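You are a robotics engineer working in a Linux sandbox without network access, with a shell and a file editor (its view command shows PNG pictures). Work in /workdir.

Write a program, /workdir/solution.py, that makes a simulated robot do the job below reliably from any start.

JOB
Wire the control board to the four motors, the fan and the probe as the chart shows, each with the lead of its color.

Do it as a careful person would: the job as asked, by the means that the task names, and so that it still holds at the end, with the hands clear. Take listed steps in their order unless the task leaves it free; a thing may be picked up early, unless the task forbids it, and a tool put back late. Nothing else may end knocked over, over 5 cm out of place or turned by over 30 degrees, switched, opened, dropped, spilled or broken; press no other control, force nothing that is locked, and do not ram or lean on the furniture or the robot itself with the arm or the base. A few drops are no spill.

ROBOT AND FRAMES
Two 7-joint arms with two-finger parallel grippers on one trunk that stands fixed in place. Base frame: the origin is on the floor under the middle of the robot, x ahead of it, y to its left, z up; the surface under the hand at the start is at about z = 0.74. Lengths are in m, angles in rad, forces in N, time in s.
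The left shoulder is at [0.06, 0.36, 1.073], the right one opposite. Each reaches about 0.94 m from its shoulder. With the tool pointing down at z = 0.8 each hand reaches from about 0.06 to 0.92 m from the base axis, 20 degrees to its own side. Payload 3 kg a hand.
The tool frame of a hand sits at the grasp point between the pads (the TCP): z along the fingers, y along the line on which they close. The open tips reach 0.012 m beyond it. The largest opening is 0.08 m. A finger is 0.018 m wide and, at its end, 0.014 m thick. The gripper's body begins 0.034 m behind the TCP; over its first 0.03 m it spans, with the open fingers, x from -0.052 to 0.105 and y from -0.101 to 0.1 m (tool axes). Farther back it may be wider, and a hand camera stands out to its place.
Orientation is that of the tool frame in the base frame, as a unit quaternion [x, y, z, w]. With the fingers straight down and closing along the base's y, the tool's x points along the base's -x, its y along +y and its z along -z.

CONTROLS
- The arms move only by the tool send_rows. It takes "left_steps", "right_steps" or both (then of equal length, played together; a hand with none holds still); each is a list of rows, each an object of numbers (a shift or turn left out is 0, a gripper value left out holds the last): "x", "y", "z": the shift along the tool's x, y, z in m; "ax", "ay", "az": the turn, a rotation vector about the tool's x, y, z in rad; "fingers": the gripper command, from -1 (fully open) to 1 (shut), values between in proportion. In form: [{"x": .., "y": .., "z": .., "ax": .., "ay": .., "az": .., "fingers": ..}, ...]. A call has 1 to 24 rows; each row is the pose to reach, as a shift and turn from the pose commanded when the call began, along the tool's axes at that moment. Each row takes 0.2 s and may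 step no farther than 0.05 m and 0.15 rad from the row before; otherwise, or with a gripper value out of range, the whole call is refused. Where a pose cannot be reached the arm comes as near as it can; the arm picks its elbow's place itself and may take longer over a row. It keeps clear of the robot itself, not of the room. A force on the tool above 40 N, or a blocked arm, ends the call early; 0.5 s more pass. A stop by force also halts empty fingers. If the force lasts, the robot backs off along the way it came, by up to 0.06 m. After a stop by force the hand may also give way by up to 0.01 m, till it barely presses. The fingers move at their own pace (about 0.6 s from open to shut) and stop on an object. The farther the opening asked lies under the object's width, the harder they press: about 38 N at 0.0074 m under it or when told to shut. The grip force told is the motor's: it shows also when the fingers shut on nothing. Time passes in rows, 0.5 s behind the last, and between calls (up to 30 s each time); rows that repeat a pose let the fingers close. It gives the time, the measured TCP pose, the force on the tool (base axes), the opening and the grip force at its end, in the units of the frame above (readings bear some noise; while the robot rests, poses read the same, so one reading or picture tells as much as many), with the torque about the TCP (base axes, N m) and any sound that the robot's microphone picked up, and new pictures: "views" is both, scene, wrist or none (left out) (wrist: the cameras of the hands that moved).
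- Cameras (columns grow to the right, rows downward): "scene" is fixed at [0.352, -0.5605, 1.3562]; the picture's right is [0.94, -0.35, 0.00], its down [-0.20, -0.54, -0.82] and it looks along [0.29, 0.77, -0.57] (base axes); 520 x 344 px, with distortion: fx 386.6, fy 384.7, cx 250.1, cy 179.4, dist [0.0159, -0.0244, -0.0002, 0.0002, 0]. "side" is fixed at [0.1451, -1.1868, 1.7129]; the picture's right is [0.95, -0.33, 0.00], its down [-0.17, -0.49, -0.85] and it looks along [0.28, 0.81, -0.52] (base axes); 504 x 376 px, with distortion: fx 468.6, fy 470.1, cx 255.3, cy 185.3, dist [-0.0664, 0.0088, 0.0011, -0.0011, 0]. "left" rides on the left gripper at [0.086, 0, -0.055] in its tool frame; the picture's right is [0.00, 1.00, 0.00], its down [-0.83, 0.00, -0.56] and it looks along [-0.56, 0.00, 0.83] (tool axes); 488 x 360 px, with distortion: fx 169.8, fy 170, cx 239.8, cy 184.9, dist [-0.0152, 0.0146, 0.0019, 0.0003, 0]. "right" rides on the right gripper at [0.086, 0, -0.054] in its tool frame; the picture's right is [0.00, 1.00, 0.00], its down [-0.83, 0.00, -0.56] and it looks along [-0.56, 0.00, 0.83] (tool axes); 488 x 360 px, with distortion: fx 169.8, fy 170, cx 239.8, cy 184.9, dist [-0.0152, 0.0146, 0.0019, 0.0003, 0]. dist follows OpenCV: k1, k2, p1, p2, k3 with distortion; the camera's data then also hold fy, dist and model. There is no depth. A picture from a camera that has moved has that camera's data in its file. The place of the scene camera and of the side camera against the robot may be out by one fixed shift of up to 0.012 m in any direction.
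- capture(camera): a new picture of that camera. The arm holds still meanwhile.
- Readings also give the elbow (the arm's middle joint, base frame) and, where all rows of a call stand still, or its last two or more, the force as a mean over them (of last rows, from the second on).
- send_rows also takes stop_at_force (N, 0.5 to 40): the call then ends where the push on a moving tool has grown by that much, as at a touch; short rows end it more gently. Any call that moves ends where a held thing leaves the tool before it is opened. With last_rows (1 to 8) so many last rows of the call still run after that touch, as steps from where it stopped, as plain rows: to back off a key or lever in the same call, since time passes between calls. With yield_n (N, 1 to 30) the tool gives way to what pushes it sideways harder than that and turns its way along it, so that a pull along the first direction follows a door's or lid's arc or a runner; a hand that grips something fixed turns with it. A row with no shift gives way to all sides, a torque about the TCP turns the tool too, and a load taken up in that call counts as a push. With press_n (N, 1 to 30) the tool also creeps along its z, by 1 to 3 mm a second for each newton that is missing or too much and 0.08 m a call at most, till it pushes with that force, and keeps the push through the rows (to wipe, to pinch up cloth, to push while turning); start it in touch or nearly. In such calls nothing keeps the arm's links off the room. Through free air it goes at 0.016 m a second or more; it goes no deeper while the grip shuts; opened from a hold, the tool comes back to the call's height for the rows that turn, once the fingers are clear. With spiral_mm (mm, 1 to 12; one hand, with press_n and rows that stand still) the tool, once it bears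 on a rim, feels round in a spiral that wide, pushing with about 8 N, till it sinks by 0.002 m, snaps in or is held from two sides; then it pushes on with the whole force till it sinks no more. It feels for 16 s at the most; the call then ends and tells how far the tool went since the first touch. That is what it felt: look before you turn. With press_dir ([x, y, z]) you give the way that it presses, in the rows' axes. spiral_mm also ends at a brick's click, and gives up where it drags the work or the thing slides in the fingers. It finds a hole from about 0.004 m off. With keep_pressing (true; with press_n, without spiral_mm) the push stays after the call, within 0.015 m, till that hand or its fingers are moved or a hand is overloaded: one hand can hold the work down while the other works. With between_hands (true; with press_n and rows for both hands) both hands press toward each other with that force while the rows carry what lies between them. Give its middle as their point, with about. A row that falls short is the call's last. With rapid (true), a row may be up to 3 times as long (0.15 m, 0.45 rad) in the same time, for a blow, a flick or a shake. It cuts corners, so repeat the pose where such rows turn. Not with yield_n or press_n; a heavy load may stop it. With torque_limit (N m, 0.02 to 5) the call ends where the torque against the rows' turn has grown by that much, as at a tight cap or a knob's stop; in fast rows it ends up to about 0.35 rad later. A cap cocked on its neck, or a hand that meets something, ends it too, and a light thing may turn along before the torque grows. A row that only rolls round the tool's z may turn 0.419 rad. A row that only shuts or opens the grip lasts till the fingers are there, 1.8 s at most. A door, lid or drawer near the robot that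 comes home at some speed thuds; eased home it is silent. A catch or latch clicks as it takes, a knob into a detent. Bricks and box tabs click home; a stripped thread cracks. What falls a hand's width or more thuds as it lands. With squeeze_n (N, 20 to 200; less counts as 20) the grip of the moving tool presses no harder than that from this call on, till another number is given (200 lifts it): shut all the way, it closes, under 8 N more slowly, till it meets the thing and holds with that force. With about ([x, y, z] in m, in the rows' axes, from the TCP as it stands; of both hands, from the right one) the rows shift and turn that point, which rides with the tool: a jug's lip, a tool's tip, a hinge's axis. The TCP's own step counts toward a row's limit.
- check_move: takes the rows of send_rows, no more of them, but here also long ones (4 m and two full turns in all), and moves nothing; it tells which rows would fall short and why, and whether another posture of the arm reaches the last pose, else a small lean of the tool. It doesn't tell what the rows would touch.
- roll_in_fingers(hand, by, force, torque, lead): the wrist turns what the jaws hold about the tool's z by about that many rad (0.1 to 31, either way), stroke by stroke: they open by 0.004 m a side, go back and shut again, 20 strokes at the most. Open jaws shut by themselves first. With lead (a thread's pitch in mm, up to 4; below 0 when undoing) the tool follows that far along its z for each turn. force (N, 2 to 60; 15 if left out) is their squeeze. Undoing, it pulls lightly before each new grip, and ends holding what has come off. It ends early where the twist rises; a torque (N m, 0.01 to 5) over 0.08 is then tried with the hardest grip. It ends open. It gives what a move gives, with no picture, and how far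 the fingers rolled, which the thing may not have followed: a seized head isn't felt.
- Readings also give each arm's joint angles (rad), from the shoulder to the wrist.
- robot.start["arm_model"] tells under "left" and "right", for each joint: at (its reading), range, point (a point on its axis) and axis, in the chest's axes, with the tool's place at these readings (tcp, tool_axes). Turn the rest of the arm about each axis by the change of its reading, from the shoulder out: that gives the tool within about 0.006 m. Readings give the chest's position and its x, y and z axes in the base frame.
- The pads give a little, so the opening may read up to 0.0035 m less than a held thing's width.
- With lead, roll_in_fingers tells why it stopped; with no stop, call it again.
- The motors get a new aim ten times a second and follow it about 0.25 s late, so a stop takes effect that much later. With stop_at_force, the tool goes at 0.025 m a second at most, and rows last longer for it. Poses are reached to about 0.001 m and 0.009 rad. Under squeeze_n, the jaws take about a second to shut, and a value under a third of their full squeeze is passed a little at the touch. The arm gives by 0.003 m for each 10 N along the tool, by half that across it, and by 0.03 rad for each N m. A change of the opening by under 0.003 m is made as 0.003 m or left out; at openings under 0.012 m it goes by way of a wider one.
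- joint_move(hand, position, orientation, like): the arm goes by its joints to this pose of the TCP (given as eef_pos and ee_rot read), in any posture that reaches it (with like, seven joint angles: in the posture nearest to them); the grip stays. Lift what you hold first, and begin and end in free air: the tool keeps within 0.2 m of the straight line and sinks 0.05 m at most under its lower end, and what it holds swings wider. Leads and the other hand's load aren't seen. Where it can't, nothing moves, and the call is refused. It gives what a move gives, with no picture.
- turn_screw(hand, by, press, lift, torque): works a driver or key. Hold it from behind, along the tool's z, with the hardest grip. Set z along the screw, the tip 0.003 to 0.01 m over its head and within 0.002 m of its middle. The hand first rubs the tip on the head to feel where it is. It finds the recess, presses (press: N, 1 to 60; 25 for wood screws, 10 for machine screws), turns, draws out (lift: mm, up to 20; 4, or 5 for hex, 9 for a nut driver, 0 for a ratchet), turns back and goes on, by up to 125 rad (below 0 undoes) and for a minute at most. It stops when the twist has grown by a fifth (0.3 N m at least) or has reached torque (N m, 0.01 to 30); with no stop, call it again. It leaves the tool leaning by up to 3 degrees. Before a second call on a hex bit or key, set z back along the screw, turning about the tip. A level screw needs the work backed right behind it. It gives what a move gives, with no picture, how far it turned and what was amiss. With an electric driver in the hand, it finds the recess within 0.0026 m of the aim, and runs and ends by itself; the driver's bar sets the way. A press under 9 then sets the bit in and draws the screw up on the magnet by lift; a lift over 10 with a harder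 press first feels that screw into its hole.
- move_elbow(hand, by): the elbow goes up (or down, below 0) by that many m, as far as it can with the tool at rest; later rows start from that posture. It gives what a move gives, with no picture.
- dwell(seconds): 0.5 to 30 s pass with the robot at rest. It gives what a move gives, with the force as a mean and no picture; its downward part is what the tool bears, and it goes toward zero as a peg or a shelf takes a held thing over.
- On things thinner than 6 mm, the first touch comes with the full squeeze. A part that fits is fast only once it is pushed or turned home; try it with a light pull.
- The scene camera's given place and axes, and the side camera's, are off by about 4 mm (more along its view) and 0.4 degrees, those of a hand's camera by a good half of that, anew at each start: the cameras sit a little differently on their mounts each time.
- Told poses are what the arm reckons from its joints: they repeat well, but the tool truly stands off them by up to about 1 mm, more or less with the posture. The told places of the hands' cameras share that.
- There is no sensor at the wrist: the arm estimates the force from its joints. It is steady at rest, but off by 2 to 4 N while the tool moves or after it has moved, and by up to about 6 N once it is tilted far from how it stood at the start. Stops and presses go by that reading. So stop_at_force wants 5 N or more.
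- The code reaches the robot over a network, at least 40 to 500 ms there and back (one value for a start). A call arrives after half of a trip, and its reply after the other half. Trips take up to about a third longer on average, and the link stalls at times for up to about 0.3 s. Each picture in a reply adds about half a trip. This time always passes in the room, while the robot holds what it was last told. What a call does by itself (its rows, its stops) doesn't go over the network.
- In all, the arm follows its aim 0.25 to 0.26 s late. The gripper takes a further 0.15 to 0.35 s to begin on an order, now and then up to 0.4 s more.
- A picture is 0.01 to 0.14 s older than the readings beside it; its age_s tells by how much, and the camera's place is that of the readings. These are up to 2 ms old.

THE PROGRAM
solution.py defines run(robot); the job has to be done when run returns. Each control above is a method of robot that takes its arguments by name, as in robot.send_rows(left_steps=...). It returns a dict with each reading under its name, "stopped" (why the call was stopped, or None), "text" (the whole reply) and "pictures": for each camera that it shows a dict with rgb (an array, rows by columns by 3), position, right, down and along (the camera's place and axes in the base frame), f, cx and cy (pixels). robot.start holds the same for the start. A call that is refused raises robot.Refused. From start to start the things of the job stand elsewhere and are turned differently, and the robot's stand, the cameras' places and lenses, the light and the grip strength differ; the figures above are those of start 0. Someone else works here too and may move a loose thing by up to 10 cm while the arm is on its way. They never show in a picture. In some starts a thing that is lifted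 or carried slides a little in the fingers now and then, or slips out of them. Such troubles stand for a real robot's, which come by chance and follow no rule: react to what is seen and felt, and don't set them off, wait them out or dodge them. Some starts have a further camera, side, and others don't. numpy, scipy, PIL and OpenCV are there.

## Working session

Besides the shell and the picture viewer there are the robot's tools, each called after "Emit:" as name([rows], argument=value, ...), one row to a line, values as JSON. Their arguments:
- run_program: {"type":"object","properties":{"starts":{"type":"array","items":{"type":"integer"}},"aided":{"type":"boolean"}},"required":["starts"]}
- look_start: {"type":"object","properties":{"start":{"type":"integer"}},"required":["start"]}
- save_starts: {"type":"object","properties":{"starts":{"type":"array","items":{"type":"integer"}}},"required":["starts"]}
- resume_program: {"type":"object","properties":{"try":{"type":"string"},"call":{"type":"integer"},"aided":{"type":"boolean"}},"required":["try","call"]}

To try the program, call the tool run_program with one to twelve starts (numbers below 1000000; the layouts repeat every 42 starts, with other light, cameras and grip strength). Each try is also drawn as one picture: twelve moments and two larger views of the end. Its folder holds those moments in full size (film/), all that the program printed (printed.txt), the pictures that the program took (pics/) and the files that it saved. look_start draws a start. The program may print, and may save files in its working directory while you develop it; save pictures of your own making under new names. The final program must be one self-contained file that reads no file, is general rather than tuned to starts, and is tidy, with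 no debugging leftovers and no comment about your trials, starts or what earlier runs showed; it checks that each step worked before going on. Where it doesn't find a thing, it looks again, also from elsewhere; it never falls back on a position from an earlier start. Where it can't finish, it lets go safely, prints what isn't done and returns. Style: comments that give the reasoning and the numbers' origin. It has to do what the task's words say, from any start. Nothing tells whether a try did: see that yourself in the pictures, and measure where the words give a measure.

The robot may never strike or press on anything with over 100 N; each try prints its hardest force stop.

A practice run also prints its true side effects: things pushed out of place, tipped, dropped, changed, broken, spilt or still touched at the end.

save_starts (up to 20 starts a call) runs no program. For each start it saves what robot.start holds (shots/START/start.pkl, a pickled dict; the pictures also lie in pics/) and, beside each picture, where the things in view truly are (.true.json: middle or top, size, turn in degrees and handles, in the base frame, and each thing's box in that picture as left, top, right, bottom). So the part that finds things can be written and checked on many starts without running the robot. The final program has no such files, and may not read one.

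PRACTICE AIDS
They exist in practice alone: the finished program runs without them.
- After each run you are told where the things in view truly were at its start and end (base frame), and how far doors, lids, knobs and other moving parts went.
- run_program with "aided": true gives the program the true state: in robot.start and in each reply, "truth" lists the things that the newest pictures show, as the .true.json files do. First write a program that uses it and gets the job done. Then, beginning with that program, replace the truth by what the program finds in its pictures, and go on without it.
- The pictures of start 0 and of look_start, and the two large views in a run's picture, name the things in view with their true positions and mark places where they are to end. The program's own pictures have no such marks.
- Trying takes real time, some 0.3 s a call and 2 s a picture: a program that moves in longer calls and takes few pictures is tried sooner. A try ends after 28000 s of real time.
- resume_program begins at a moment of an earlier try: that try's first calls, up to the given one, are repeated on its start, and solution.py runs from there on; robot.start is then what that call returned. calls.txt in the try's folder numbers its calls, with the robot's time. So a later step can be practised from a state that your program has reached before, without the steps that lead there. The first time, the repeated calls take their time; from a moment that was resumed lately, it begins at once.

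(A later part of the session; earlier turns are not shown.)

```bash
cd /workdir && wc -l src/*.py && cat src/00_head.py src/10_view.py && cat build.py devlog.py
```

```text
   62 src/00_head.py
  138 src/10_view.py
  183 src/20_rig.py
  230 src/30_plug.py
  132 src/40_arm.py
  481 src/50_job.py
 1226 total
"""Wire a control board to four motors, a fan and a probe as the chart behind them shows."""
from collections import Counter, namedtuple
from contextlib import suppress
from functools import cached_property
from itertools import combinations, permutations

import cv2
import numpy as np
from scipy import ndimage
from scipy.optimize import least_squares, linear_sum_assignment
from scipy.spatial.transform import Rotation

UP = np.array([0.0, 0.0, 1.0])

# The hand. Sizes are from the robot's description, or measured in its own camera's pictures.
LEAN = np.radians(15)
ELBOW_TWIST = -0.2  # the third joint; below zero the elbow leans inward
WIDE_OPEN = 0.08
HOVER = 0.088  # TCP over the bench: the fingers clear seated plugs, the hand's body clears the rig
CARRY_HEIGHT = 0.066  # a held plug clears the seated ones by 10 mm
PAD_CORNER = (0.0098, 0.0089, -0.0053)  # tool frame; y counts from the pad's gripping face

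# The rig, measured in rectified close-ups. Its frame: origin on the socket face in the middle of
# the board, at socket height; x into the face, y to the left, z up.
TABLE_ABOUT = 0.74
BENCH_DEPTH = 0.32  # the bench ends a little farther than this in front of the sockets
SOCKET_HEIGHT = 0.030
SOCKET_RIM = (0.0124, 0.0090)  # the thin bright rim round each socket
PORTS = (0.090, 0.054, 0.018, -0.018, -0.054, -0.090)  # y of the board's sockets
DEVICES = (0.315, 0.245, 0.175, -0.175, -0.245, -0.315)  # y of the devices' sockets
LABEL_RISE = 0.019  # a label's middle over its socket
PCB_SIZE, PCB_MIDDLE = (0.218, 0.072), (0.044, 0.0, 0.023)
NAMES = ("X", "Y", "Z", "E", "FAN", "PROBE")
CHART_NAMES = ("X MOTOR", "Y MOTOR", "Z MOTOR", "E MOTOR", "FAN", "PROBE")

# Colors, once a picture is scaled so that the bench top reads TABLE_RGB:
# hue and its tolerance in degrees, and the saturation half way between bench or wood and plastic.
TABLE_RGB = np.array([0.90, 1.0, 1.065], np.float32)
HUES = {"red": (3, 11, 0.52), "orange": (24, 10, 0.60), "yellow": (46, 11, 0.60),
        "green": (128, 38, 0.30), "blue": (214, 14, 0.52)}
COLORS = (*HUES, "white")

# A plug, measured in close-ups. Its frame: origin in the middle of the colored body, x to the nose.
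BODY = np.array([0.014, 0.008, 0.007])  # half sizes
NOSE_LENGTH = 0.009
TIP = BODY[0] + NOSE_LENGTH
SLEEVE_END = -0.025  # where the cord leaves the black sleeve
NOSE_BOX = ([BODY[0], -0.005, -0.003], [TIP - 0.0003, 0.005, 0.003])
SLEEVE_BOX = ([SLEEVE_END - 0.01, -0.004, -0.003], [-BODY[0], 0.004, 0.003])  # with the cord's start
CORD_LENGTH, CORD_RADIUS = 0.42, 0.002
GRIP = np.array([-0.0035, 0.0, 0.011])  # the TCP; the fingertips end over cords that lie on the bench
AROUND_PLUG = 0.023  # finger opening: 3.5 mm to spare on each side, too little for a cord
AROUND_CORD = 0.014
SET_FREE = 0.04  # a plug that its cord swings round cannot jam in this opening
EDGE_ROUNDING = 0.0003  # the rounded edges pull the outline in by this much
PLANK = (-0.008, 0.365)  # front edge and half length of the plank under the rig
FINGER_ROW = 222  # the fingertips begin past this row of a hand's picture
PLUG_GAPS = (0.0143, 0.0162)  # what the opening reads on a plug's body and nothing else
ON_SIDE_GAPS = (0.0123, 0.0143)  # the same across its height
EMPTY = 0.0015  # a cord still reads 0.0025
SURE = 0.65  # no other thing matches a plug this well
MOST_TRIES = 7


# ---------------------------------------------------------------------------- geometry, pictures
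def unit(angle):
    """The level direction at that bearing."""
    return np.array([np.cos(angle), np.sin(angle), 0.0])


def wrap(angle):
    return (angle + np.pi) % (2 * np.pi) - np.pi


def axes_at(yaw, pitch=0.0, roll=0.0):
    """Axes (columns) ahead, left and up of a thing at that bearing, its front raised by pitch."""
    return Rotation.from_euler("ZYX", [yaw, -pitch, roll]).as_matrix()


def grid(*values):
    """All combinations of the given coordinates, one to a row."""
    return np.stack(np.meshgrid(*values, indexing="ij"), -1).reshape(-1, len(values)).astype(float)


def sample(image, uv, outside=0.0):
    """The image's values at the pixels uv (any leading shape), interpolated."""
    if image.ndim == 3:
        return np.stack([sample(image[..., c], uv, outside) for c in range(image.shape[2])], -1)
    return ndimage.map_coordinates(image, [uv[..., 1], uv[..., 0]], order=1, cval=outside)


def ramp(x, zero, one):
    """A soft threshold: 0 at x = zero, 1 at x = one."""
    return np.clip((x - zero) / (one - zero), 0.0, 1.0)


class View:
    """A picture with its camera. mount is the camera's true shift (its own axes) and roll."""

    def __init__(self, picture, mount=np.zeros(4), table_rgb=None):
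        told = np.array([picture["right"], picture["down"], picture["along"]], float)
        self.position = np.asarray(picture["position"], float) + mount[:3] @ told
        self.axes = axes_at(mount[3]).T @ told
        self.focal = np.array([picture["f"], picture.get("fy", picture["f"])])
        self.centre = np.array([picture["cx"], picture["cy"]])
        self.dist = np.asarray(picture.get("dist", np.zeros(5)), float)
        self.pixels = picture["rgb"]
        if table_rgb is not None:
            self.table_rgb = table_rgb

    def project(self, points):
        """Pixels of base-frame points; what lies far outside the view goes to -1e4."""
        p = (np.asarray(points) - self.position) @ self.axes.T
        x, y = (p[..., i] / np.maximum(p[..., 2], 1e-4) for i in (0, 1))
        k1, k2, p1, p2, k3 = self.dist
        r2 = x * x + y * y
        gain = 1 + r2 * (k1 + r2 * (k2 + r2 * k3))
        bent = np.stack([x * gain + 2 * p1 * x * y + p2 * (r2 + 2 * x * x),
                         y * gain + p1 * (r2 + 2 * y * y) + 2 * p2 * x * y], -1)
        return np.where(r2[..., None] < 4.0, bent * self.focal + self.centre, -1e4)

    def at(self, image, points, outside=0.0):
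        """The values that a per-pixel map has where these points appear."""
        return sample(image, self.project(points), outside)

    @cached_property
    def rgb(self):
        return self.pixels.astype(np.float32)

    @cached_property
    def grey(self):
        return self.rgb.mean(2)

    @cached_property
    def table_rgb(self):
        """The bench's color. It fills the first rows, which look down past the fingers."""
        height, width = self.grey.shape
        pixels = self.rgb[:height * 2 // 5:2, width // 6:-width // 6:2].reshape(-1, 3)
        tint = pixels / (pixels.sum(1, keepdims=True) + 1)
        off = np.linalg.norm(tint - np.median(tint, axis=0), axis=1)
        return np.median(pixels[off <= max(0.06, np.median(off))], axis=0)  # without the leads

    @cached_property
    def balanced(self):
        return (self.rgb + 1) * TABLE_RGB / (self.table_rgb + 1)

    @cached_property
    def masks(self):
        """For each lead color, and for black, how surely each pixel shows it (0 to 1)."""
        hue, saturation, value = cv2.split(cv2.cvtColor(self.balanced, cv2.COLOR_RGB2HSV))
        masks = {}
        for color, (middle, tolerance, least) in HUES.items():
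            off = np.abs((hue - middle + 180) % 360 - 180)
            masks[color] = (ramp(off, tolerance + 2, tolerance - 2) * ramp(value, 0.12, 0.25)
                            * ramp(saturation, least - 0.08, least + 0.08))
        # The bench stays bluish even where it shines, white plastic is warm even in shade.
        warmth = (self.balanced[..., 0] - self.balanced[..., 2]) / value
        masks["white"] = (ramp(warmth + 0.15 * np.maximum(value - 1.2, 0), -0.04, 0.05)
                          * ramp(value, 0.7, 1.0) * ramp(saturation, 0.38, 0.28))
        masks["black"] = ramp(value, 0.75, 0.45) * ramp(warmth, -0.22, -0.08) * ramp(saturation, 0.6, 0.4)
        return masks


def find_pad_corners(view, position, axes, gap):
    """Where the corner between black pad and light finger shows: (points, pixels, contrast).

    Both edges at that corner have the finger behind them, so the background does not matter.
    """
    points, pixels, contrasts = [], [], []
    for side in (-1, 1):
        corner = np.array([PAD_CORNER[0], side * (gap / 2 + PAD_CORNER[1]), PAD_CORNER[2]])
        edges = []
        for along in ([0, 0, 1], [-1, 0, 0]):
            line = corner + np.outer(np.linspace(0.002, 0.015, 12), along)
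            uv = view.project(position + line @ axes.T)
            normal = (uv[-1] - uv[0])[::-1] * [1, -1]
            edges.append((uv, normal * side * np.sign(normal[0]) / np.linalg.norm(normal)))
        shift = np.zeros(2)
        for reach, step, half in ((18, 1.0, 1.5), (1.5, 0.1, 0.8)):
            steps = np.arange(-reach, reach + step / 2, step)
            shifts = (shift + grid(steps, steps))[:, None]
            score = 1.0
            for uv, normal in edges:
                rise = (sample(view.grey, uv + shifts + half * normal)
                        - sample(view.grey, uv + shifts - half * normal))
                score = score * np.maximum(rise.mean(1) - rise.std(1), 0)
            shift = shifts[score.argmax(), 0]
        points.append(position + axes @ corner)
        pixels.append(view.project(points[-1]) + shift)
        contrasts.append(np.sqrt(score.max()))
    return np.array(points), np.array(pixels), min(contrasts)


def measure_mount(picture, position, axes, gap):
    """How a hand camera truly sits, from where its own pads show; None if they are not found."""
    points, pixels, contrast = find_pad_corners(View(picture), position, axes, gap)
    mount = least_squares(lambda m: (View(picture, m).project(points) - pixels).ravel(),
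                          np.zeros(4), x_scale=1e-3).x
    plausible = contrast > 8 and np.abs(mount[:3]).max() < 0.012 and abs(mount[3]) < 0.025
    return mount if plausible else None
import sys,glob,re
s=''.join(open(f).read() for f in sorted(glob.glob('/workdir/src/*.py')))
if 'final' in sys.argv: s=re.sub(r'^ *trace(_move)?\(.*\n','',s,flags=re.M)
else: s+=open('/workdir/devlog.py').read()
compile(s,'solution.py','exec'); open('/workdir/solution.py','w').write(s); print(len(s.split('\n')),'lines')


# ---- development wrapper (not part of the final program)
import pickle as _pk
np.set_printoptions(precision=1, suppress=True, linewidth=200)
def trace(*a):
    if a[0] != 'patches': print(*[round(float(x), 4 if abs(x) < 0.1 else 2) if isinstance(x, (float, np.floating)) else x for x in a])
def trace_move(arm, goal):
    e = [l[:230] for l in arm.reply['text'].split('\n') if l and not l.startswith(('left_', 'right_', 'chest', 'time', 'left joints', 'right joints', 'stops so far'))]
    miss = (arm.pose.origin - goal.origin) * 1000
    if e or np.linalg.norm(miss) > 3: print('    ', arm.name, miss, arm.reply[arm.name + '_force'], arm.gap, e)
class _Log:
    def __init__(s, r):
        s._r = r; s.start = r.start; s.Refused = r.Refused; s.n = 0; s.f = open('log.pkl', 'wb'); s._put('start', {}, r.start)
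    def _put(s, name, kw, o):
        d = dict(o); d['pictures'] = {c: dict(p, rgb=cv2.imencode('.png', p['rgb'])[1]) for c, p in o.get('pictures', {}).items()}
        _pk.dump((s.n, name, kw, d), s.f); s.f.flush()
    def __getattr__(s, name):
        def call(**kw):
            o = getattr(s._r, name)(**kw); s.n += 1; s._put(name, kw, o); return o
        return call
_run = run
def run(robot):
    import builtins, traceback
    lg = _Log(robot); out = open('trace.txt', 'w')
    globals()['print'] = lambda *a: builtins.print(f'[{lg.n}]', *a, file=out, flush=True)
    try:
        _run(lg)
    except Exception:
        builtins.print(traceback.format_exc(), file=out, flush=True)
```

```bash
cd /workdir && cat src/40_arm.py
```

```text
# ----------------------------------------------------------------------------------------- arms
class Snag(Exception):
    """A step did not work out."""


class Arm:
    """One arm with its camera. A hand's pose is a Frame at the TCP whose x points the way the
    camera looks and whose pitch is the fingers' lean."""

    TOOL = np.diag([-1.0, 1.0, -1.0])  # the tool's axes in that frame

    def __init__(self, robot, name, side):
        self.robot, self.name, self.side = robot, name, side
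        self.shoulder = np.add(robot.start["chest position"], [0.06, side * 0.36, 0.0])
        self.rest = Frame([0.6, side * 0.47, 1.0], 0.0, LEAN)
        self.mounts = []
        self.note(robot.start)
        self.aim = self.pose

    def note(self, reply):
        self.reply = reply
        axes = Rotation.from_quat(reply[self.name + "_ee_rot"]).as_matrix() @ self.TOOL
        yaw, pitch, roll = Rotation.from_matrix(axes).as_euler("ZYX")
        self.pose = Frame(reply[self.name + "_eef_pos"], yaw, -pitch, roll)
        self.gap = reply[self.name + "_finger_gap"]
        self.force = np.array(reply[self.name + "_force"])
        picture = reply.get("pictures", {}).get(self.name)
        if picture and self.gap > 0.078 and len(self.mounts) < 7:
            mount = measure_mount(picture, self.pose.origin, axes @ self.TOOL, self.gap)
            if mount is not None:
                self.mounts.append(mount)

    def view(self):
        """The picture that came with the last move."""
        mount = np.median(self.mounts, axis=0) if self.mounts else np.zeros(4)
        return View(self.reply["pictures"][self.name], mount)

    def spare_reach(self, pose):
        """How much farther the arm could stretch. The lengths are those of the arm's model: the
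        wrist lies 0.207 m behind the TCP and 0.088 m aside, at most 0.712 m from the shoulder."""
        up = pose.axes[:, 2]
        out = pose.origin + 0.207 * up - self.shoulder
        return 0.712 - np.hypot(out @ up, np.linalg.norm(np.cross(out, up)) - 0.088)

    def reaches(self, pose, spare=0.0):
        """Whether the arm gets there. Its last joint ends 119 degrees outward of the arm's line."""
        x, y, _ = pose.origin - self.shoulder
        twist = self.side * (pose.yaw - np.arctan2(y, x))
        return self.spare_reach(pose) > spare and twist < np.radians(105) and abs(pose.yaw) < np.radians(150)

    def move(self, *poses, step=0.045, gap=None, settle=0, **options):
        """Go through the poses, step metres to a row. False if the move was stopped."""
        path, last = [], self.aim
        for pose in poses:
            a, b = last.numbers, pose.numbers
            count = max(np.linalg.norm((b - a)[:3]) / step, np.abs(b - a)[3:].sum() / 0.14, 1)
            path += [Frame.of(x) for x in np.linspace(a, b, int(np.ceil(count)) + 1)[1:]]
            last = pose
        path += [last] * settle
        views = options.pop("views", "none")
        for first in range(0, len(path), 24):
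            part, tool = path[first:first + 24], self.aim.axes @ self.TOOL
            rows = []
            for pose in part:
                turn = Rotation.from_matrix(tool.T @ pose.axes @ self.TOOL).as_rotvec()
                values = np.r_[(pose.origin - self.aim.origin) @ tool, turn]
                rows.append(dict(zip(("x", "y", "z", "ax", "ay", "az"), map(float, values))))
                if gap is not None:
                    rows[-1]["fingers"] = float(1 - 2 * gap / WIDE_OPEN)
            try:
                self.note(self.robot.send_rows(**{self.name + "_steps": rows}, **options,
                                               views=views if first + 24 >= len(path) else "none"))
            except self.robot.Refused as refusal:
                raise Snag(f"a move was refused: {refusal}") from refusal
            trace_move(self, part[-1])
            if self.reply["stopped"]:
                self.aim = self.pose
                return False
            # Rows count from the pose last commanded, which a stop sets to about where the tool
            # is. Leaning toward the readings keeps their noise at those stops from adding up.
            asked, got = part[-1].numbers, self.pose.numbers
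            free = np.abs(got - asked)[:3].max() < 0.003 and np.linalg.norm(self.force) < 6
            self.aim = Frame.of(asked + 0.3 * free * np.clip(got - asked, -0.01, 0.01))
        return True

    def reach(self, *poses, **options):
        """A move that has to arrive."""
        if not self.move(*poses, **options):
            raise Snag(f"the {self.name} hand was stopped")
        if np.linalg.norm(self.pose.origin - poses[-1].origin) > 0.006:
            raise Snag(f"the {self.name} hand fell short")

    def travel(self, pose, **options):
        """Take the empty hand somewhere, never crossing lower than where it begins or ends."""
        here = self.aim
        rise = max(TABLE_ABOUT + HOVER - here.origin[2], 0.0)
        self.reach(*([here.shifted(rise * UP)] if rise > 0.01 else []), pose, **options)

    def look(self, pose, gap=WIDE_OPEN):
        """A picture from that pose, or from as near to it as the arm reaches."""
        while self.spare_reach(pose) < 0:
            pose = pose.shifted(0.01 * (self.shoulder - pose.origin) * [1, 1, 0])
        self.travel(pose, gap=gap, settle=2, views="wrist")
        return self.view()

    def tuck_elbow(self):
        """Move by move the elbow wanders; bring it back a little inward, away from the room."""
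        joints = np.array(self.reply[self.name + "_joint angles"])
        drift = joints[2] - ELBOW_TWIST
        if abs(drift) > 0.25:
            joints[[0, 2]] += drift, -drift
            orientation = Rotation.from_matrix(self.aim.axes @ self.TOOL).as_quat()
            with suppress(self.robot.Refused):
                self.note(self.robot.joint_move(hand=self.name, position=self.aim.origin.tolist(),
                                                orientation=orientation.tolist(), like=joints.tolist()))
            trace("tuck", self.name, drift, np.array(self.reply[self.name + "_joint angles"]) * 100, (self.pose.numbers - self.aim.numbers) * 1000)

    def set_gap(self, gap):
        self.move(self.aim, gap=gap, settle=1)


class Hold(namedtuple("Hold", "offset turn tilt")):
    """How a plug sits in a hand: its middle in the hand's frame, its yaw and pitch less the hand's."""

    def plug(self, hand):
        return Frame(hand.point(self.offset), hand.yaw + self.turn, hand.pitch + self.tilt)

    def hand(self, plug):
        angles = plug.yaw - self.turn, plug.pitch - self.tilt
        return Frame(plug.origin - axes_at(*angles) @ self.offset, *angles)
```

```bash
cd /workdir && cat src/50_job.py
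```

```text
# -------------------------------------------------------------------------------------- the job
Sighting = namedtuple("Sighting", "color plug score")
Grip = namedtuple("Grip", "cost pose gap on_body")


def grip_pose(plug, turn=0.0, roll=0.0):
    """The hand's pose for gripping a plug. Past 22 degrees of lean the camera meets the bench."""
    lean = np.clip(LEAN + np.sign(np.cos(turn)) * plug.pitch, np.radians(5), np.radians(22))
    return Frame(plug.origin + GRIP[0] * plug.ahead + (GRIP[2] + 0.008 * abs(roll)) * UP,
                 plug.yaw + turn, lean, roll)


def turns_about(*angles):
    """No turn, and these angles either way."""
    return [0.0] + [side * angle for angle in angles for side in (-1, 1)]


def hand_points(gap):
    """Points on the fingers and under the hand's body and camera, in the hand's frame."""
    fingers = [grid([-0.009, 0, 0.009], side * (gap / 2 + np.linspace(0, thick, 3)), [z])
               for side in (-1, 1) for thick, z in ((0.014, -0.012), (0.014, 0.002), (0.026, 0.02))]
    return np.vstack([grid([-0.03, 0, 0.035], np.linspace(-0.1, 0.1, 21), [0.034]),
                      grid([-0.105, -0.07], np.linspace(-0.025, 0.025, 5), [0.034]), *fingers])


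class Job:
    def __init__(self, robot):
        self.arms = Arm(robot, "left", 1), Arm(robot, "right", -1)
        self.busy = self.arms[0]
        self.rig = None
        self.probe = None  # its y
        self.wanted = {}  # a socket's y -> the color of its lead
        self.seated = set()
        self.tries = Counter()  # by socket
        self.spent = {}  # by socket: whether the grip that last led to nothing was on the body
        self.on_side = set()  # the sockets whose plug was felt to lie on its side
        self.rolls = Counter()  # by socket: how often its plug was rolled over
        self.loose = []  # the loose plugs, as last seen
        self.on_top = Counter()  # by pair of colors: the signs that the first lies on the second
        self.overview = None

    # ---- sharing the bench between the arms
    def take(self, arm):
        """Clear the bench for one arm."""
        for other in self.arms:
            if other is not arm and np.linalg.norm(other.aim.origin - other.rest.origin) > 0.02:
                other.travel(other.rest)
        self.busy = arm
        return arm

    def arm_for(self, *poses):
        """The arm that reaches all the poses, or None; the busy one, unless it has to stretch."""
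        spare = {arm: min(arm.spare_reach(pose) for pose in poses) for arm in self.arms}
        return max((arm for arm in self.arms if all(map(arm.reaches, poses))), default=None,
                   key=lambda arm: (min(spare[arm], 0.025), arm is self.busy))

    def nearest_arm(self, pose):
        return max(self.arms, key=lambda arm: arm.spare_reach(pose))

    def pose(self, x, y, height, lean=LEAN):
        """A hand's pose that faces the rig, in the rig's x and y, that high over the bench."""
        return Frame(self.rig.point([x, y, height - SOCKET_HEIGHT]), self.rig.yaw, lean)

    def look(self, pose):
        return self.take(self.arm_for(pose) or self.nearest_arm(pose)).look(pose)

    # ---- what is to be wired
    def find_rig(self):
        for arm in self.arms:
            arm.look(arm.rest)
            arm.tuck_elbow()
        for x, y, z in ((0.62, 0.16, 0.97), (0.55, 0.3, 1.0), (0.55, -0.1, 1.0), (0.5, 0.1, 1.08)):
            self.overview = self.look(Frame([x, y, z], 0.0, np.radians(25)))
            self.rig = find_board(self.overview)
            if self.rig:
                return
        raise Snag("the board was not found")

    def face_views(self, back=0.02, aside=0.0):
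        """For each socket a close picture that shows it."""
        views = {}
        for group in (DEVICES[:3], PORTS, DEVICES[3:]):
            view = self.look(self.pose(-back, np.mean(group) + aside, 0.085))
            views.update({y: view for y in group})
        return views

    def read_sockets(self):
        """Measure the rig closely; gives name -> y for the board's ports and for the devices."""
        for back, aside in ((0.02, 0.0), (0.03, 0.015), (0.015, -0.015), (0.045, 0.0)):
            views = self.face_views(back, aside)
            # The middle sockets come first: there a wrong turn of the rig matters least.
            for ys, reach in ((PORTS[2:4], 0.012), (PORTS, 0.008), (PORTS + DEVICES, 0.006)):
                found = [(views[y], y, *find_socket(views[y], self.rig, y, reach)) for y in ys]
                found = [sighting[:3] for sighting in found if sighting[3] > 0.4]
                if found:
                    self.rig, misses = fit_rig(self.rig, found)
            trace("rig", self.rig.origin * 1000, self.rig.yaw, misses.max())
            labels = [read_labels(self.rig, {y: views[y] for y in ys}) for ys in (PORTS, DEVICES)]
            if len(found) > 8 and all(labels):
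                return labels
        raise Snag("the sockets and their labels could not be made out")

    def read_chart(self):
        for x, y, height in ((0.0, -0.02, 0.25), (-0.03, -0.02, 0.26), (0.02, 0.0, 0.24), (0.0, -0.05, 0.26)):
            view = self.look(self.pose(x, y, height, np.radians(42)))
            view.table_rgb = self.overview.table_rgb
            rows = read_chart(view)
            if rows:
                return rows
        raise Snag("the chart could not be read")

    def sockets(self, color):
        return sorted(y for y, wanted in self.wanted.items() if wanted == color)

    def open_sockets(self, color):
        return [y for y in self.sockets(color) if y not in self.seated]

    def plug_at(self, y, depth=NOSE_LENGTH, rise=0.0):
        """A plug whose tip is that deep in a socket."""
        return Frame(self.rig.point([depth - TIP, y, rise]), self.rig.yaw)

    # ---- which plug is next
    def find(self, view, color, least):
        """The loose plugs of a color that a view shows."""
        seated = [self.plug_at(y) for y in self.sockets(color) if y in self.seated]
        return [Sighting(color, plug, score) for score, plug in find_plugs(view, self.rig, color, seated)
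                if score > least]

    def scan(self, x, y, height=0.19, lean=LEAN):
        """Look down on the bench from there, and bring the list of loose plugs up to date."""
        view = self.overview = self.look(self.pose(x, y, height, lean))
        self.busy.tuck_elbow()
        loose, untouched = [], []
        for color in filter(self.open_sockets, COLORS):
            found = self.find(view, color, 0.4)
            if len(found) > 1 and len(self.open_sockets(color)) == 2:
                untouched.append(found[0])
            # A plug that is no longer seen may only be hidden; it is kept, but with less trust.
            found += [old._replace(score=old.score * (0.45 if in_sight(view, old.plug.origin, 40) else 1))
                      for old in self.loose if old.color == color
                      and all(np.linalg.norm(old.plug.origin - new.plug.origin) > 0.02 for new in found)]
            # Among plugs that are sure enough the fresh sightings stay in front.
            loose += sorted(found, key=lambda seen: -min(seen.score, SURE))[:len(self.open_sockets(color))]
        self.loose = loose
        for upper, lower in permutations(untouched, 2):
            if np.linalg.norm(upper.plug.origin - lower.plug.origin) < 0.3:
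                self.on_top[upper.color, lower.color] += crossings(view, self.rig, upper.color, lower.color)
        trace("scan", [(s.color, *np.r_[self.rig.local(s.plug.origin)[:2] * 1000, np.degrees(s.plug.yaw), s.score * 100].round().astype(int).tolist()) for s in loose], {k: int(v) for k, v in self.on_top.items() if v})

    def search(self, x, *station):
        """Scan along the bench till no plug is missing."""
        here = self.rig.local(self.busy.aim.origin)[1]
        for y in sorted((-0.3, 0.0, 0.3), key=lambda y: abs(y - here)):
            if sum(seen.score > 0.5 for seen in self.loose) < len(self.wanted) - len(self.seated):
                self.scan(x, y, *station)

    def other_end(self, seen, y):
        """The plug at the other end of a lead whose given plug is to go into socket y."""
        return next((other.plug for other in self.loose if other.color == seen.color and other is not seen),
                    self.plug_at(sum(self.sockets(seen.color)) - y))

    def hindrance(self, first, then):
        """How much wiring one lead gets in the way of another, by dragging it along or by covering
        or brushing its plugs."""
        final = cord_course(*map(self.plug_at, self.sockets(first)))
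        ends = [seen.plug for seen in self.loose if seen.color == first]
        now = cord_course(*sorted(ends, key=lambda plug: plug.origin[1])) if len(ends) == 2 else final
        cost = 1.5 * (self.on_top[then, first] > self.on_top[first, then])
        for seen in self.loose:
            if seen.color == then:
                gaps = np.linalg.norm((np.linspace(final, now, 12) - seen.plug.origin)[..., :2], axis=2).min(1)
                cost += ramp(gaps[0], 0.04, 0.012) + 0.4 * ramp(gaps.min(), 0.025, 0.012)
        return cost

    def options(self):
        """What could be plugged in next: (cost, sighting, socket)."""
        colors = {seen.color for seen in self.loose}
        hindrances = {pair: self.hindrance(*pair) for pair in permutations(colors, 2)}
        orders = {order: sum(map(hindrances.get, combinations(order, 2))) for order in permutations(colors)}
        for seen in self.loose:
            sockets = self.open_sockets(seen.color)
            for y in sockets:
                partner = self.other_end(seen, y)
                cost = min(total for order, total in orders.items() if order[0] == seen.color)
                cost += 1.5 * max(self.tries[y] - 2, 0) + 4 * ramp(seen.score, 0.5, 0.4)
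                cost += np.linalg.norm(partner.origin - self.plug_at(y).origin)  # a long pull drags it
                if len(sockets) == 2:
                    # A lead is finished before the next is begun. Its left plug goes to the left
                    # socket, so the cord has no curl, and neither plug is carried over the other.
                    side = np.sign(y - np.mean(sockets))
                    left = np.cross(UP, seen.plug.ahead + partner.ahead)
                    cost += 2 + 0.5 * (self.tries[y] == 0)
                    cost += 5 * (side * (seen.plug.origin - partner.origin) @ left < 0)
                    cost += 3 * (side * (y - self.rig.local(partner.origin)[1]) < 0.035)
                    cost += 3 * (sum(other.color == seen.color for other in self.loose) < 2)
                if self.tries[y] < MOST_TRIES:
                    yield cost, seen, y

    def choose(self):
        """The next plug and its socket, from a fresh look over it; None if there is none."""
        def best():
            return min(self.options(), key=lambda option: option[0], default=(None,))[1:]

        for _ in range(3):
            if best():
                x, y, _ = self.rig.local(best()[0].plug.origin)
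                self.scan(np.clip(x - 0.04, -0.2, -0.13), y)
            self.search(-0.17)
            if not best() or best()[0].score < 0.5:
                self.search(-0.2, 0.24, 0.0)  # from higher up and to the bench's edge
                self.search(-0.05, 0.15, 0.0)  # steeply, into the foot of the rig
            elif abs(best()[0].plug.origin[1] - self.overview.position[1]) < 0.1:
                break
        return best()

    # ---- taking a plug
    def clearance(self, pose, gap=AROUND_PLUG):
        """How far the hand stays over the rig and over the seated and the loose plugs."""
        points = pose.point(hand_points(gap))
        x, y, z = self.rig.local(points).T
        # Front, middle, half width and top of: plank, housings, probe, motor shafts, seated plugs.
        boxes = [(PLANK[0], 0.0, PLANK[1], -0.022), (0.0, 0.0, 0.34, 0.028), (0.008, self.probe, 0.008, 0.072)]
        boxes += [(0.012, at, 0.012, 0.048) for at in DEVICES]
        boxes += [(SLEEVE_END - BODY[0], at, BODY[1], BODY[2]) for at in self.seated]
        rises = [z[(x > front - 0.003) & (np.abs(y - at) < half + 0.003)] - top for front, at, half, top in boxes]
        for seen in self.loose:
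            x, y, z = seen.plug.local(points).T
            rises.append(z[(np.abs(x) < TIP - 0.002) & (np.abs(y) < BODY[1] + 0.001)] - BODY[2])
        return np.min(np.concatenate(rises), initial=1.0)

    def inspect(self, arm, color, plug):
        """Look at a plug from three sides: (the views, its frame)."""
        for _ in range(3):  # it may have been moved meanwhile
            hover = Frame(np.r_[plug.origin[:2], TABLE_ABOUT + HOVER], np.clip(plug.yaw, -0.7, 0.7), LEAN)
            level = axes_at(hover.yaw)
            views = [arm.look(hover.shifted(level @ [0.02, 0, 0.025]), AROUND_PLUG)]
            found = [seen.plug for seen in self.find(views[0], color, 0.3)]
            if not found:
                raise Snag("the plug is no longer there")
            old, plug = plug, min(found, key=lambda frame: np.linalg.norm(frame.origin - plug.origin))
            if np.linalg.norm(plug.origin - old.origin) < 0.025:
                break
        for side in (-1, 1):
            views.append(arm.look(hover.shifted(level @ [-0.02, side * 0.055, 0]), AROUND_PLUG))
        score, plug = match_plug(views, color, plug.origin)
        plug, met = refine_lying(views, color, plug)
        trace("lying", color, self.rig.local(plug.origin) * 1000, np.degrees(plug.numbers[3:]), score, met)
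        if score < 0.3:
            raise Snag("the plug is not clearly seen")
        return views, plug

    def grips(self, views, color, plug, cord_roll):
        """The ways to take a plug. By the cord, or from the front, it can only be laid elsewhere."""
        between = grid(np.arange(-0.01, 0.011, 0.004), np.arange(-0.012, 0.013, 0.002), np.arange(-0.009, 0.03, 0.002))

        def crowding(pose):
            # A cord that runs right through the fingers fills 30 or more of these points.
            return 2.5 * ramp(in_other_leads(views, color, pose.point(between)).sum(), 5, 25)

        for about in (0.0, np.pi):
            least = crowding(grip_pose(plug, about)) + 0.4 * about
            # A plug that is gripped a little askew rights itself between the pads.
            for turn, roll, shift in grid(turns_about(0.25, 0.5), turns_about(0.17, 0.3), turns_about(0.002)):
                pose = grip_pose(plug, about + turn, roll).shifted(shift * plug.axes[:, 1])
                yield Grip(least + abs(turn) + 2 * abs(roll) + 50 * abs(shift), pose, AROUND_PLUG + 0.022 * abs(turn), True)
        for spot in follow_cord(views, color, plug):
            height = max(spot.origin[2] + 0.008, TABLE_ABOUT + 0.0125 + 0.015 * abs(cord_roll))
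            origin = np.r_[spot.origin[:2], height]
            least = 1.2 + 8 * np.linalg.norm(spot.origin - plug.origin) + crowding(Frame(origin, spot.yaw))
            for about, turn in grid([0, np.pi], turns_about(0.4)):
                pose = Frame(origin, spot.yaw + about + turn, LEAN / 2, cord_roll * np.cos(about))
                yield Grip(least + 0.1 * about + abs(turn), pose, AROUND_CORD + 0.02 * abs(turn), False)

    def pick(self, arm, color, plug, y, cord_roll):
        """Take a plug, by its cord if need be: (how it is held, whether that is fit for plugging in)."""
        views, plug = self.inspect(arm, color, plug)
        grips = [grip for grip in self.grips(views, color, plug, cord_roll)
                 if arm.reaches(grip.pose, -0.002) and self.clearance(grip.pose, grip.gap) > 0]
        if not grips:
            raise Snag("there is no room for the hand")
        grip = min(grips, key=lambda grip: grip.cost + 3 * (grip.on_body == self.spent.get(y)))
        trace("grip", grip.on_body, grip.cost)
        self.spent[y] = grip.on_body
        arm.travel(grip.pose.shifted((TABLE_ABOUT + HOVER - grip.pose.origin[2]) * UP), gap=grip.gap)
        self.lower(arm, grip.pose)
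        if arm.pose.origin[2] > grip.pose.origin[2] + 0.006:
            raise Snag("the fingers came down on something")
        arm.set_gap(0.0)
        trace("gap", arm.gap)
        if arm.gap < EMPTY:
            raise Snag("the fingers shut on nothing")
        if grip.on_body and ON_SIDE_GAPS[0] < arm.gap < ON_SIDE_GAPS[1] and not cord_roll:
            self.on_side.add(y)
            raise Snag("the plug lies on its side")
        square = grip.on_body and PLUG_GAPS[0] < arm.gap < PLUG_GAPS[1]
        offset, turn = arm.aim.local(plug.origin), plug.yaw - grip.pose.yaw
        if square and abs(turn) < np.pi / 2:
            return Hold(offset * [1, 0, 1], 0.0, plug.pitch - grip.pose.pitch), True
        return Hold(offset, turn, -grip.pose.pitch), False

    @staticmethod
    def lower(arm, pose):
        """Go down to a pose near the bench, the last 3 mm slowly enough for a soft touch."""
        arm.move(*(pose.shifted(rise * UP) for rise in np.linspace(0.003, 0, 5)), step=0.005, stop_at_force=8)

    def carry(self, arm, height, *poses, **options):
        """Take what is held, that high over the bench, to above the poses; a cord that holds stops it."""
        way = [pose.shifted((TABLE_ABOUT + height - pose.origin[2]) * UP) for pose in (arm.aim, *poses)]
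        return arm.move(*way, step=0.01, stop_at_force=12, **options)

    def bare_spot(self, arm, seen, partner, hold, y):
        """The hand's pose that lays the held plug where some arm can take it on to socket y."""
        view = self.overview
        leads = np.max([view.masks[name] for name in COLORS if name != seen.color], axis=0)
        patch = grid(np.arange(-0.033, 0.03, 0.003), np.arange(-0.036, 0.037, 0.002), [0])
        weights = np.exp(-0.5 * (patch[:, 1] / 0.016) ** 2)
        held = hold.plug(arm.aim)
        far_end = self.rig.local(partner.origin)
        side = np.sign(y - np.mean(self.sockets(seen.color)))
        # Its cord would swing the plug back if it were turned far from how it lay.
        yaws = sorted(np.arange(-2.4, 2.5, 0.3), key=lambda yaw: abs(yaw - np.clip(seen.plug.yaw, -0.6, 0.6)))
        options = []
        for spot in grid(np.arange(-0.22, -0.07, 0.02), np.arange(-0.42, 0.43, 0.01), [BODY[2] - SOCKET_HEIGHT]):
            plugs = (Frame(self.rig.point(spot), yaw) for yaw in yaws)
            plug = next((plug for plug in plugs if arm.reaches(hold.hand(plug))), None)
            if plug is None:
                continue
            pose = hold.hand(plug)
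            pose = Frame(np.r_[pose.origin[:2], plug.origin[2] + GRIP[2]], pose.yaw, min(pose.pitch, LEAN))
            points, way = plug.point(patch), (plug.origin - held.origin) * [1, 1, 0]
            # Wired cords leave their sleeves at socket height and meet the bench 0.1 m farther on.
            raised = points + np.outer(ramp(self.rig.local(points)[:, 0], -0.14, -0.04) * SOCKET_HEIGHT - 0.005, UP)
            crowd = np.where(in_sight(view, points), np.maximum(view.at(leads, points), view.at(leads, raised)), 0.06)
            onward = self.arm_for(grip_pose(plug).shifted([0.02, 0, 0]), self.pushed_home(y))
            cost = (7 * np.average(crowd, weights=weights) + 5 * (self.clearance(pose, SET_FREE) < 0)
                    + 2 * np.linalg.norm(way) + np.hypot(spot[0] + 0.14, spot[1] - y) + 0.2 * abs(plug.yaw - yaws[0])
                    + 3 * max(-way @ held.ahead, 0)  # a cord that is pushed back buckles
                    + (side * (spot - far_end)[1] < 0.04) + (np.linalg.norm(spot - far_end) > CORD_LENGTH - 0.06)
                    + 2 * (onward is None))
            options.append((cost, pose))
        cost, pose = min(options, key=lambda option: option[0])
        trace("put", self.rig.local(pose.origin) * 1000, np.degrees(pose.yaw), cost)
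        return pose

    def put_down(self, arm, pose, roll):
        """Lay what is held down at a pose of the hand, rolled by that much as it is let go."""
        origin = arm.aim
        # Low over the bench the cord slides along; higher up it would fold under the plug.
        way = [Frame.of(x) for x in np.linspace(origin.numbers, pose.numbers, 20)]
        height = next((height for height in (0.04, 0.052) if all(
            self.clearance(step.shifted((TABLE_ABOUT + height - 0.008 - step.origin[2]) * UP), arm.gap) > 0
            for step in way)), CARRY_HEIGHT)
        arrived = self.carry(arm, height, pose)
        # The hand's body reaches 0.1 m to each side, so a rolled hand has to stay higher.
        self.lower(arm, Frame(np.r_[arm.aim.origin[:2], pose.origin[2] + 0.04 * abs(roll)], arm.aim.yaw, pose.pitch, roll))
        arm.set_gap(SET_FREE if arrived else AROUND_PLUG)
        # A cord that was taken along may hang on a pad; it drops off where it came from.
        self.carry(arm, CARRY_HEIGHT, origin)
        arm.move(arm.aim.shifted((HOVER - CARRY_HEIGHT) * UP))
        arm.move(arm.aim, gap=WIDE_OPEN, settle=1, views="wrist")

    # ---- plugging in
    def pushed_home(self, y):
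        """The pose that a hand is sent to for socket y; the arm gives by 8 mm under the push."""
        return grip_pose(self.plug_at(y, NOSE_LENGTH + 0.008))

    def push(self, arm, entry):
        """Push the held plug home; the hand is at entry when the tip is at the socket's mouth.

        A light push comes first, and the firm ones follow only if the tip has found the opening.
        """
        snapped = False
        for force in (16, 30, 30):
            arrived = arm.move(entry.shifted(0.02 * self.rig.ahead), step=0.0015, stop_at_force=force)
            snapped |= "snap" in arm.reply["text"]
            if arrived:
                arm.move(arm.pose)  # ends the push, as a stop does
            depth = (arm.pose.origin - entry.origin) @ self.rig.ahead
            trace("push", force, snapped, (arm.pose.origin - entry.origin) * 1000)
            if depth < 0.001 or snapped and depth > NOSE_LENGTH:
                break
        return snapped

    def line_up(self, arm, color, hold, y):
        """The hand's pose that has the held plug's tip at the mouth of socket y.

        The plug is held a little low, so that one picture shows it and the socket over it.
        """
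        arm.reach(hold.hand(self.plug_at(y, -0.02, -0.0065)), step=0.012, settle=2, views="wrist")
        view = arm.view()
        held, met = refine_held(view, color, hold.plug(arm.pose))
        socket, match = find_socket(view, self.rig, y, 0.004)
        trace("held", (held.origin - hold.plug(arm.pose).origin) * 1000, np.degrees([held.yaw, held.pitch]), met, "socket", (self.rig.local(socket) - [0, y, 0]) * 1000, match)
        if met < 0.45 or np.any(np.abs(held.local(arm.pose.origin) - GRIP - [-0.002, 0, 0]) > [0.007, 0.003, 0.006]):
            raise Snag("the plug has slid in the fingers")
        if match < 0.3 + 80 * np.linalg.norm(self.rig.local(socket) - [0, y, 0]):
            socket = self.rig.point([0, y, 0])  # a poor match counts only where the socket should be
        hold = Hold(arm.pose.local(held.origin), 0.0, held.pitch - arm.pose.pitch)
        for pitch in np.radians([0, 2, -2, 4, -4, 6, -6]):
            entry = hold.hand(Frame(socket - axes_at(self.rig.yaw, pitch) @ [TIP, 0, 0], self.rig.yaw, pitch))
            if 8 < np.degrees(entry.pitch) < 27 and arm.spare_reach(entry.shifted(0.016 * self.rig.ahead)) > 0:
                return entry.shifted(arm.aim.origin - arm.pose.origin)
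        raise Snag("the plug is tipped in the fingers")

    def insert(self, arm, color, hold, y):
        if not self.carry(arm, CARRY_HEIGHT, *(hold.hand(self.plug_at(y, depth)) for depth in (-0.06, -0.02))):
            raise Snag("the plug did not get to its socket")
        for _ in range(2):
            entry = self.line_up(arm, color, hold, y)
            arm.reach(entry.shifted(-0.012 * self.rig.ahead), entry.shifted(-0.004 * self.rig.ahead), step=0.006)
            if self.push(arm, entry):
                self.seated.add(y)
                return
            arm.reach(entry.shifted(-0.01 * self.rig.ahead), step=0.004)
        raise Snag("the plug does not go in")

    def connect(self, seen, y):
        """Bring a plug into socket y or, failing that, to a better place for the next try."""
        grip = grip_pose(seen.plug, -np.clip(seen.plug.yaw, -0.25, 0.25))
        arm = self.take(self.arm_for(grip, self.pushed_home(y)) or self.arm_for(grip) or self.nearest_arm(grip))
        trace("CONNECT", seen.color, y, arm.name)
        partner = self.other_end(seen, y)
        self.loose = [other for other in self.loose if other is not seen]
        roll = 0.0
        if y in self.on_side:
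            # Such a plug tips over at 41 degrees. Its cord is pinched with the hand rolled one way
            # and let go rolled the other way; which way undoes the twist is found by trying.
            self.on_side.remove(y)
            self.rolls[y] += 1
            roll = 0.65 * (-1) ** self.rolls[y]
        hold, fit = self.pick(arm, seen.color, seen.plug, y, -roll / 2)
        try:
            if fit and arm.reaches(self.pushed_home(y)):
                self.carry(arm, CARRY_HEIGHT, settle=2, views="wrist")
                if cord_in_fingers(arm.view(), seen.color, arm.pose):
                    raise Snag("another cord is caught between the fingers")
                del self.spent[y]
                self.insert(arm, seen.color, hold, y)
            elif fit or not self.spent[y]:
                del self.spent[y]
        finally:
            if y not in self.seated and arm.gap > EMPTY:
                self.put_down(arm, self.bare_spot(arm, seen, partner, hold, y), roll)

    def let_go(self, arm):
        """Open the fingers as far as there is room, and draw them out upward."""
        if arm.gap < SET_FREE + 0.002:
            arm.set_gap(SET_FREE if self.clearance(arm.aim, SET_FREE) > 0 else max(AROUND_PLUG, arm.gap))
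        arm.move(arm.aim.shifted(max(TABLE_ABOUT + HOVER - arm.aim.origin[2], 0.0) * UP), step=0.015)

    def check(self):
        """Look at the seated plugs; a socket whose plug is gone counts as open again."""
        views = self.face_views()
        for y in sorted(self.seated):
            plug, met = fit_outline([views[y]], self.wanted[y], self.plug_at(y), [0.003, 0.001, 0.001, 0.02, 0.02, 0.02], (5, 3, 1.5))
            trace("CHECK", y, self.wanted[y], self.plug_at(y).local(plug.origin) * 1000, met)

    def run(self):
        self.find_rig()
        rows = self.read_chart()
        ports, devices = self.read_sockets()
        self.probe = devices["PROBE"]
        for port, color, device in rows:
            self.wanted[ports[port]] = self.wanted[devices[device]] = color
        while len(self.seated) < len(self.wanted) and (choice := self.choose()):
            seen, y = choice
            self.tries[y] += 1
            try:
                self.connect(seen, y)
            except Snag as snag:
                trace("SNAG", seen.color, snag)
            self.let_go(self.busy)
        self.check()
        self.take(None)
        print("RESULT", len(self.seated), sum(self.tries.values()), self.arms[1].reply["time"])


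def run(robot):
    Job(robot).run()
```

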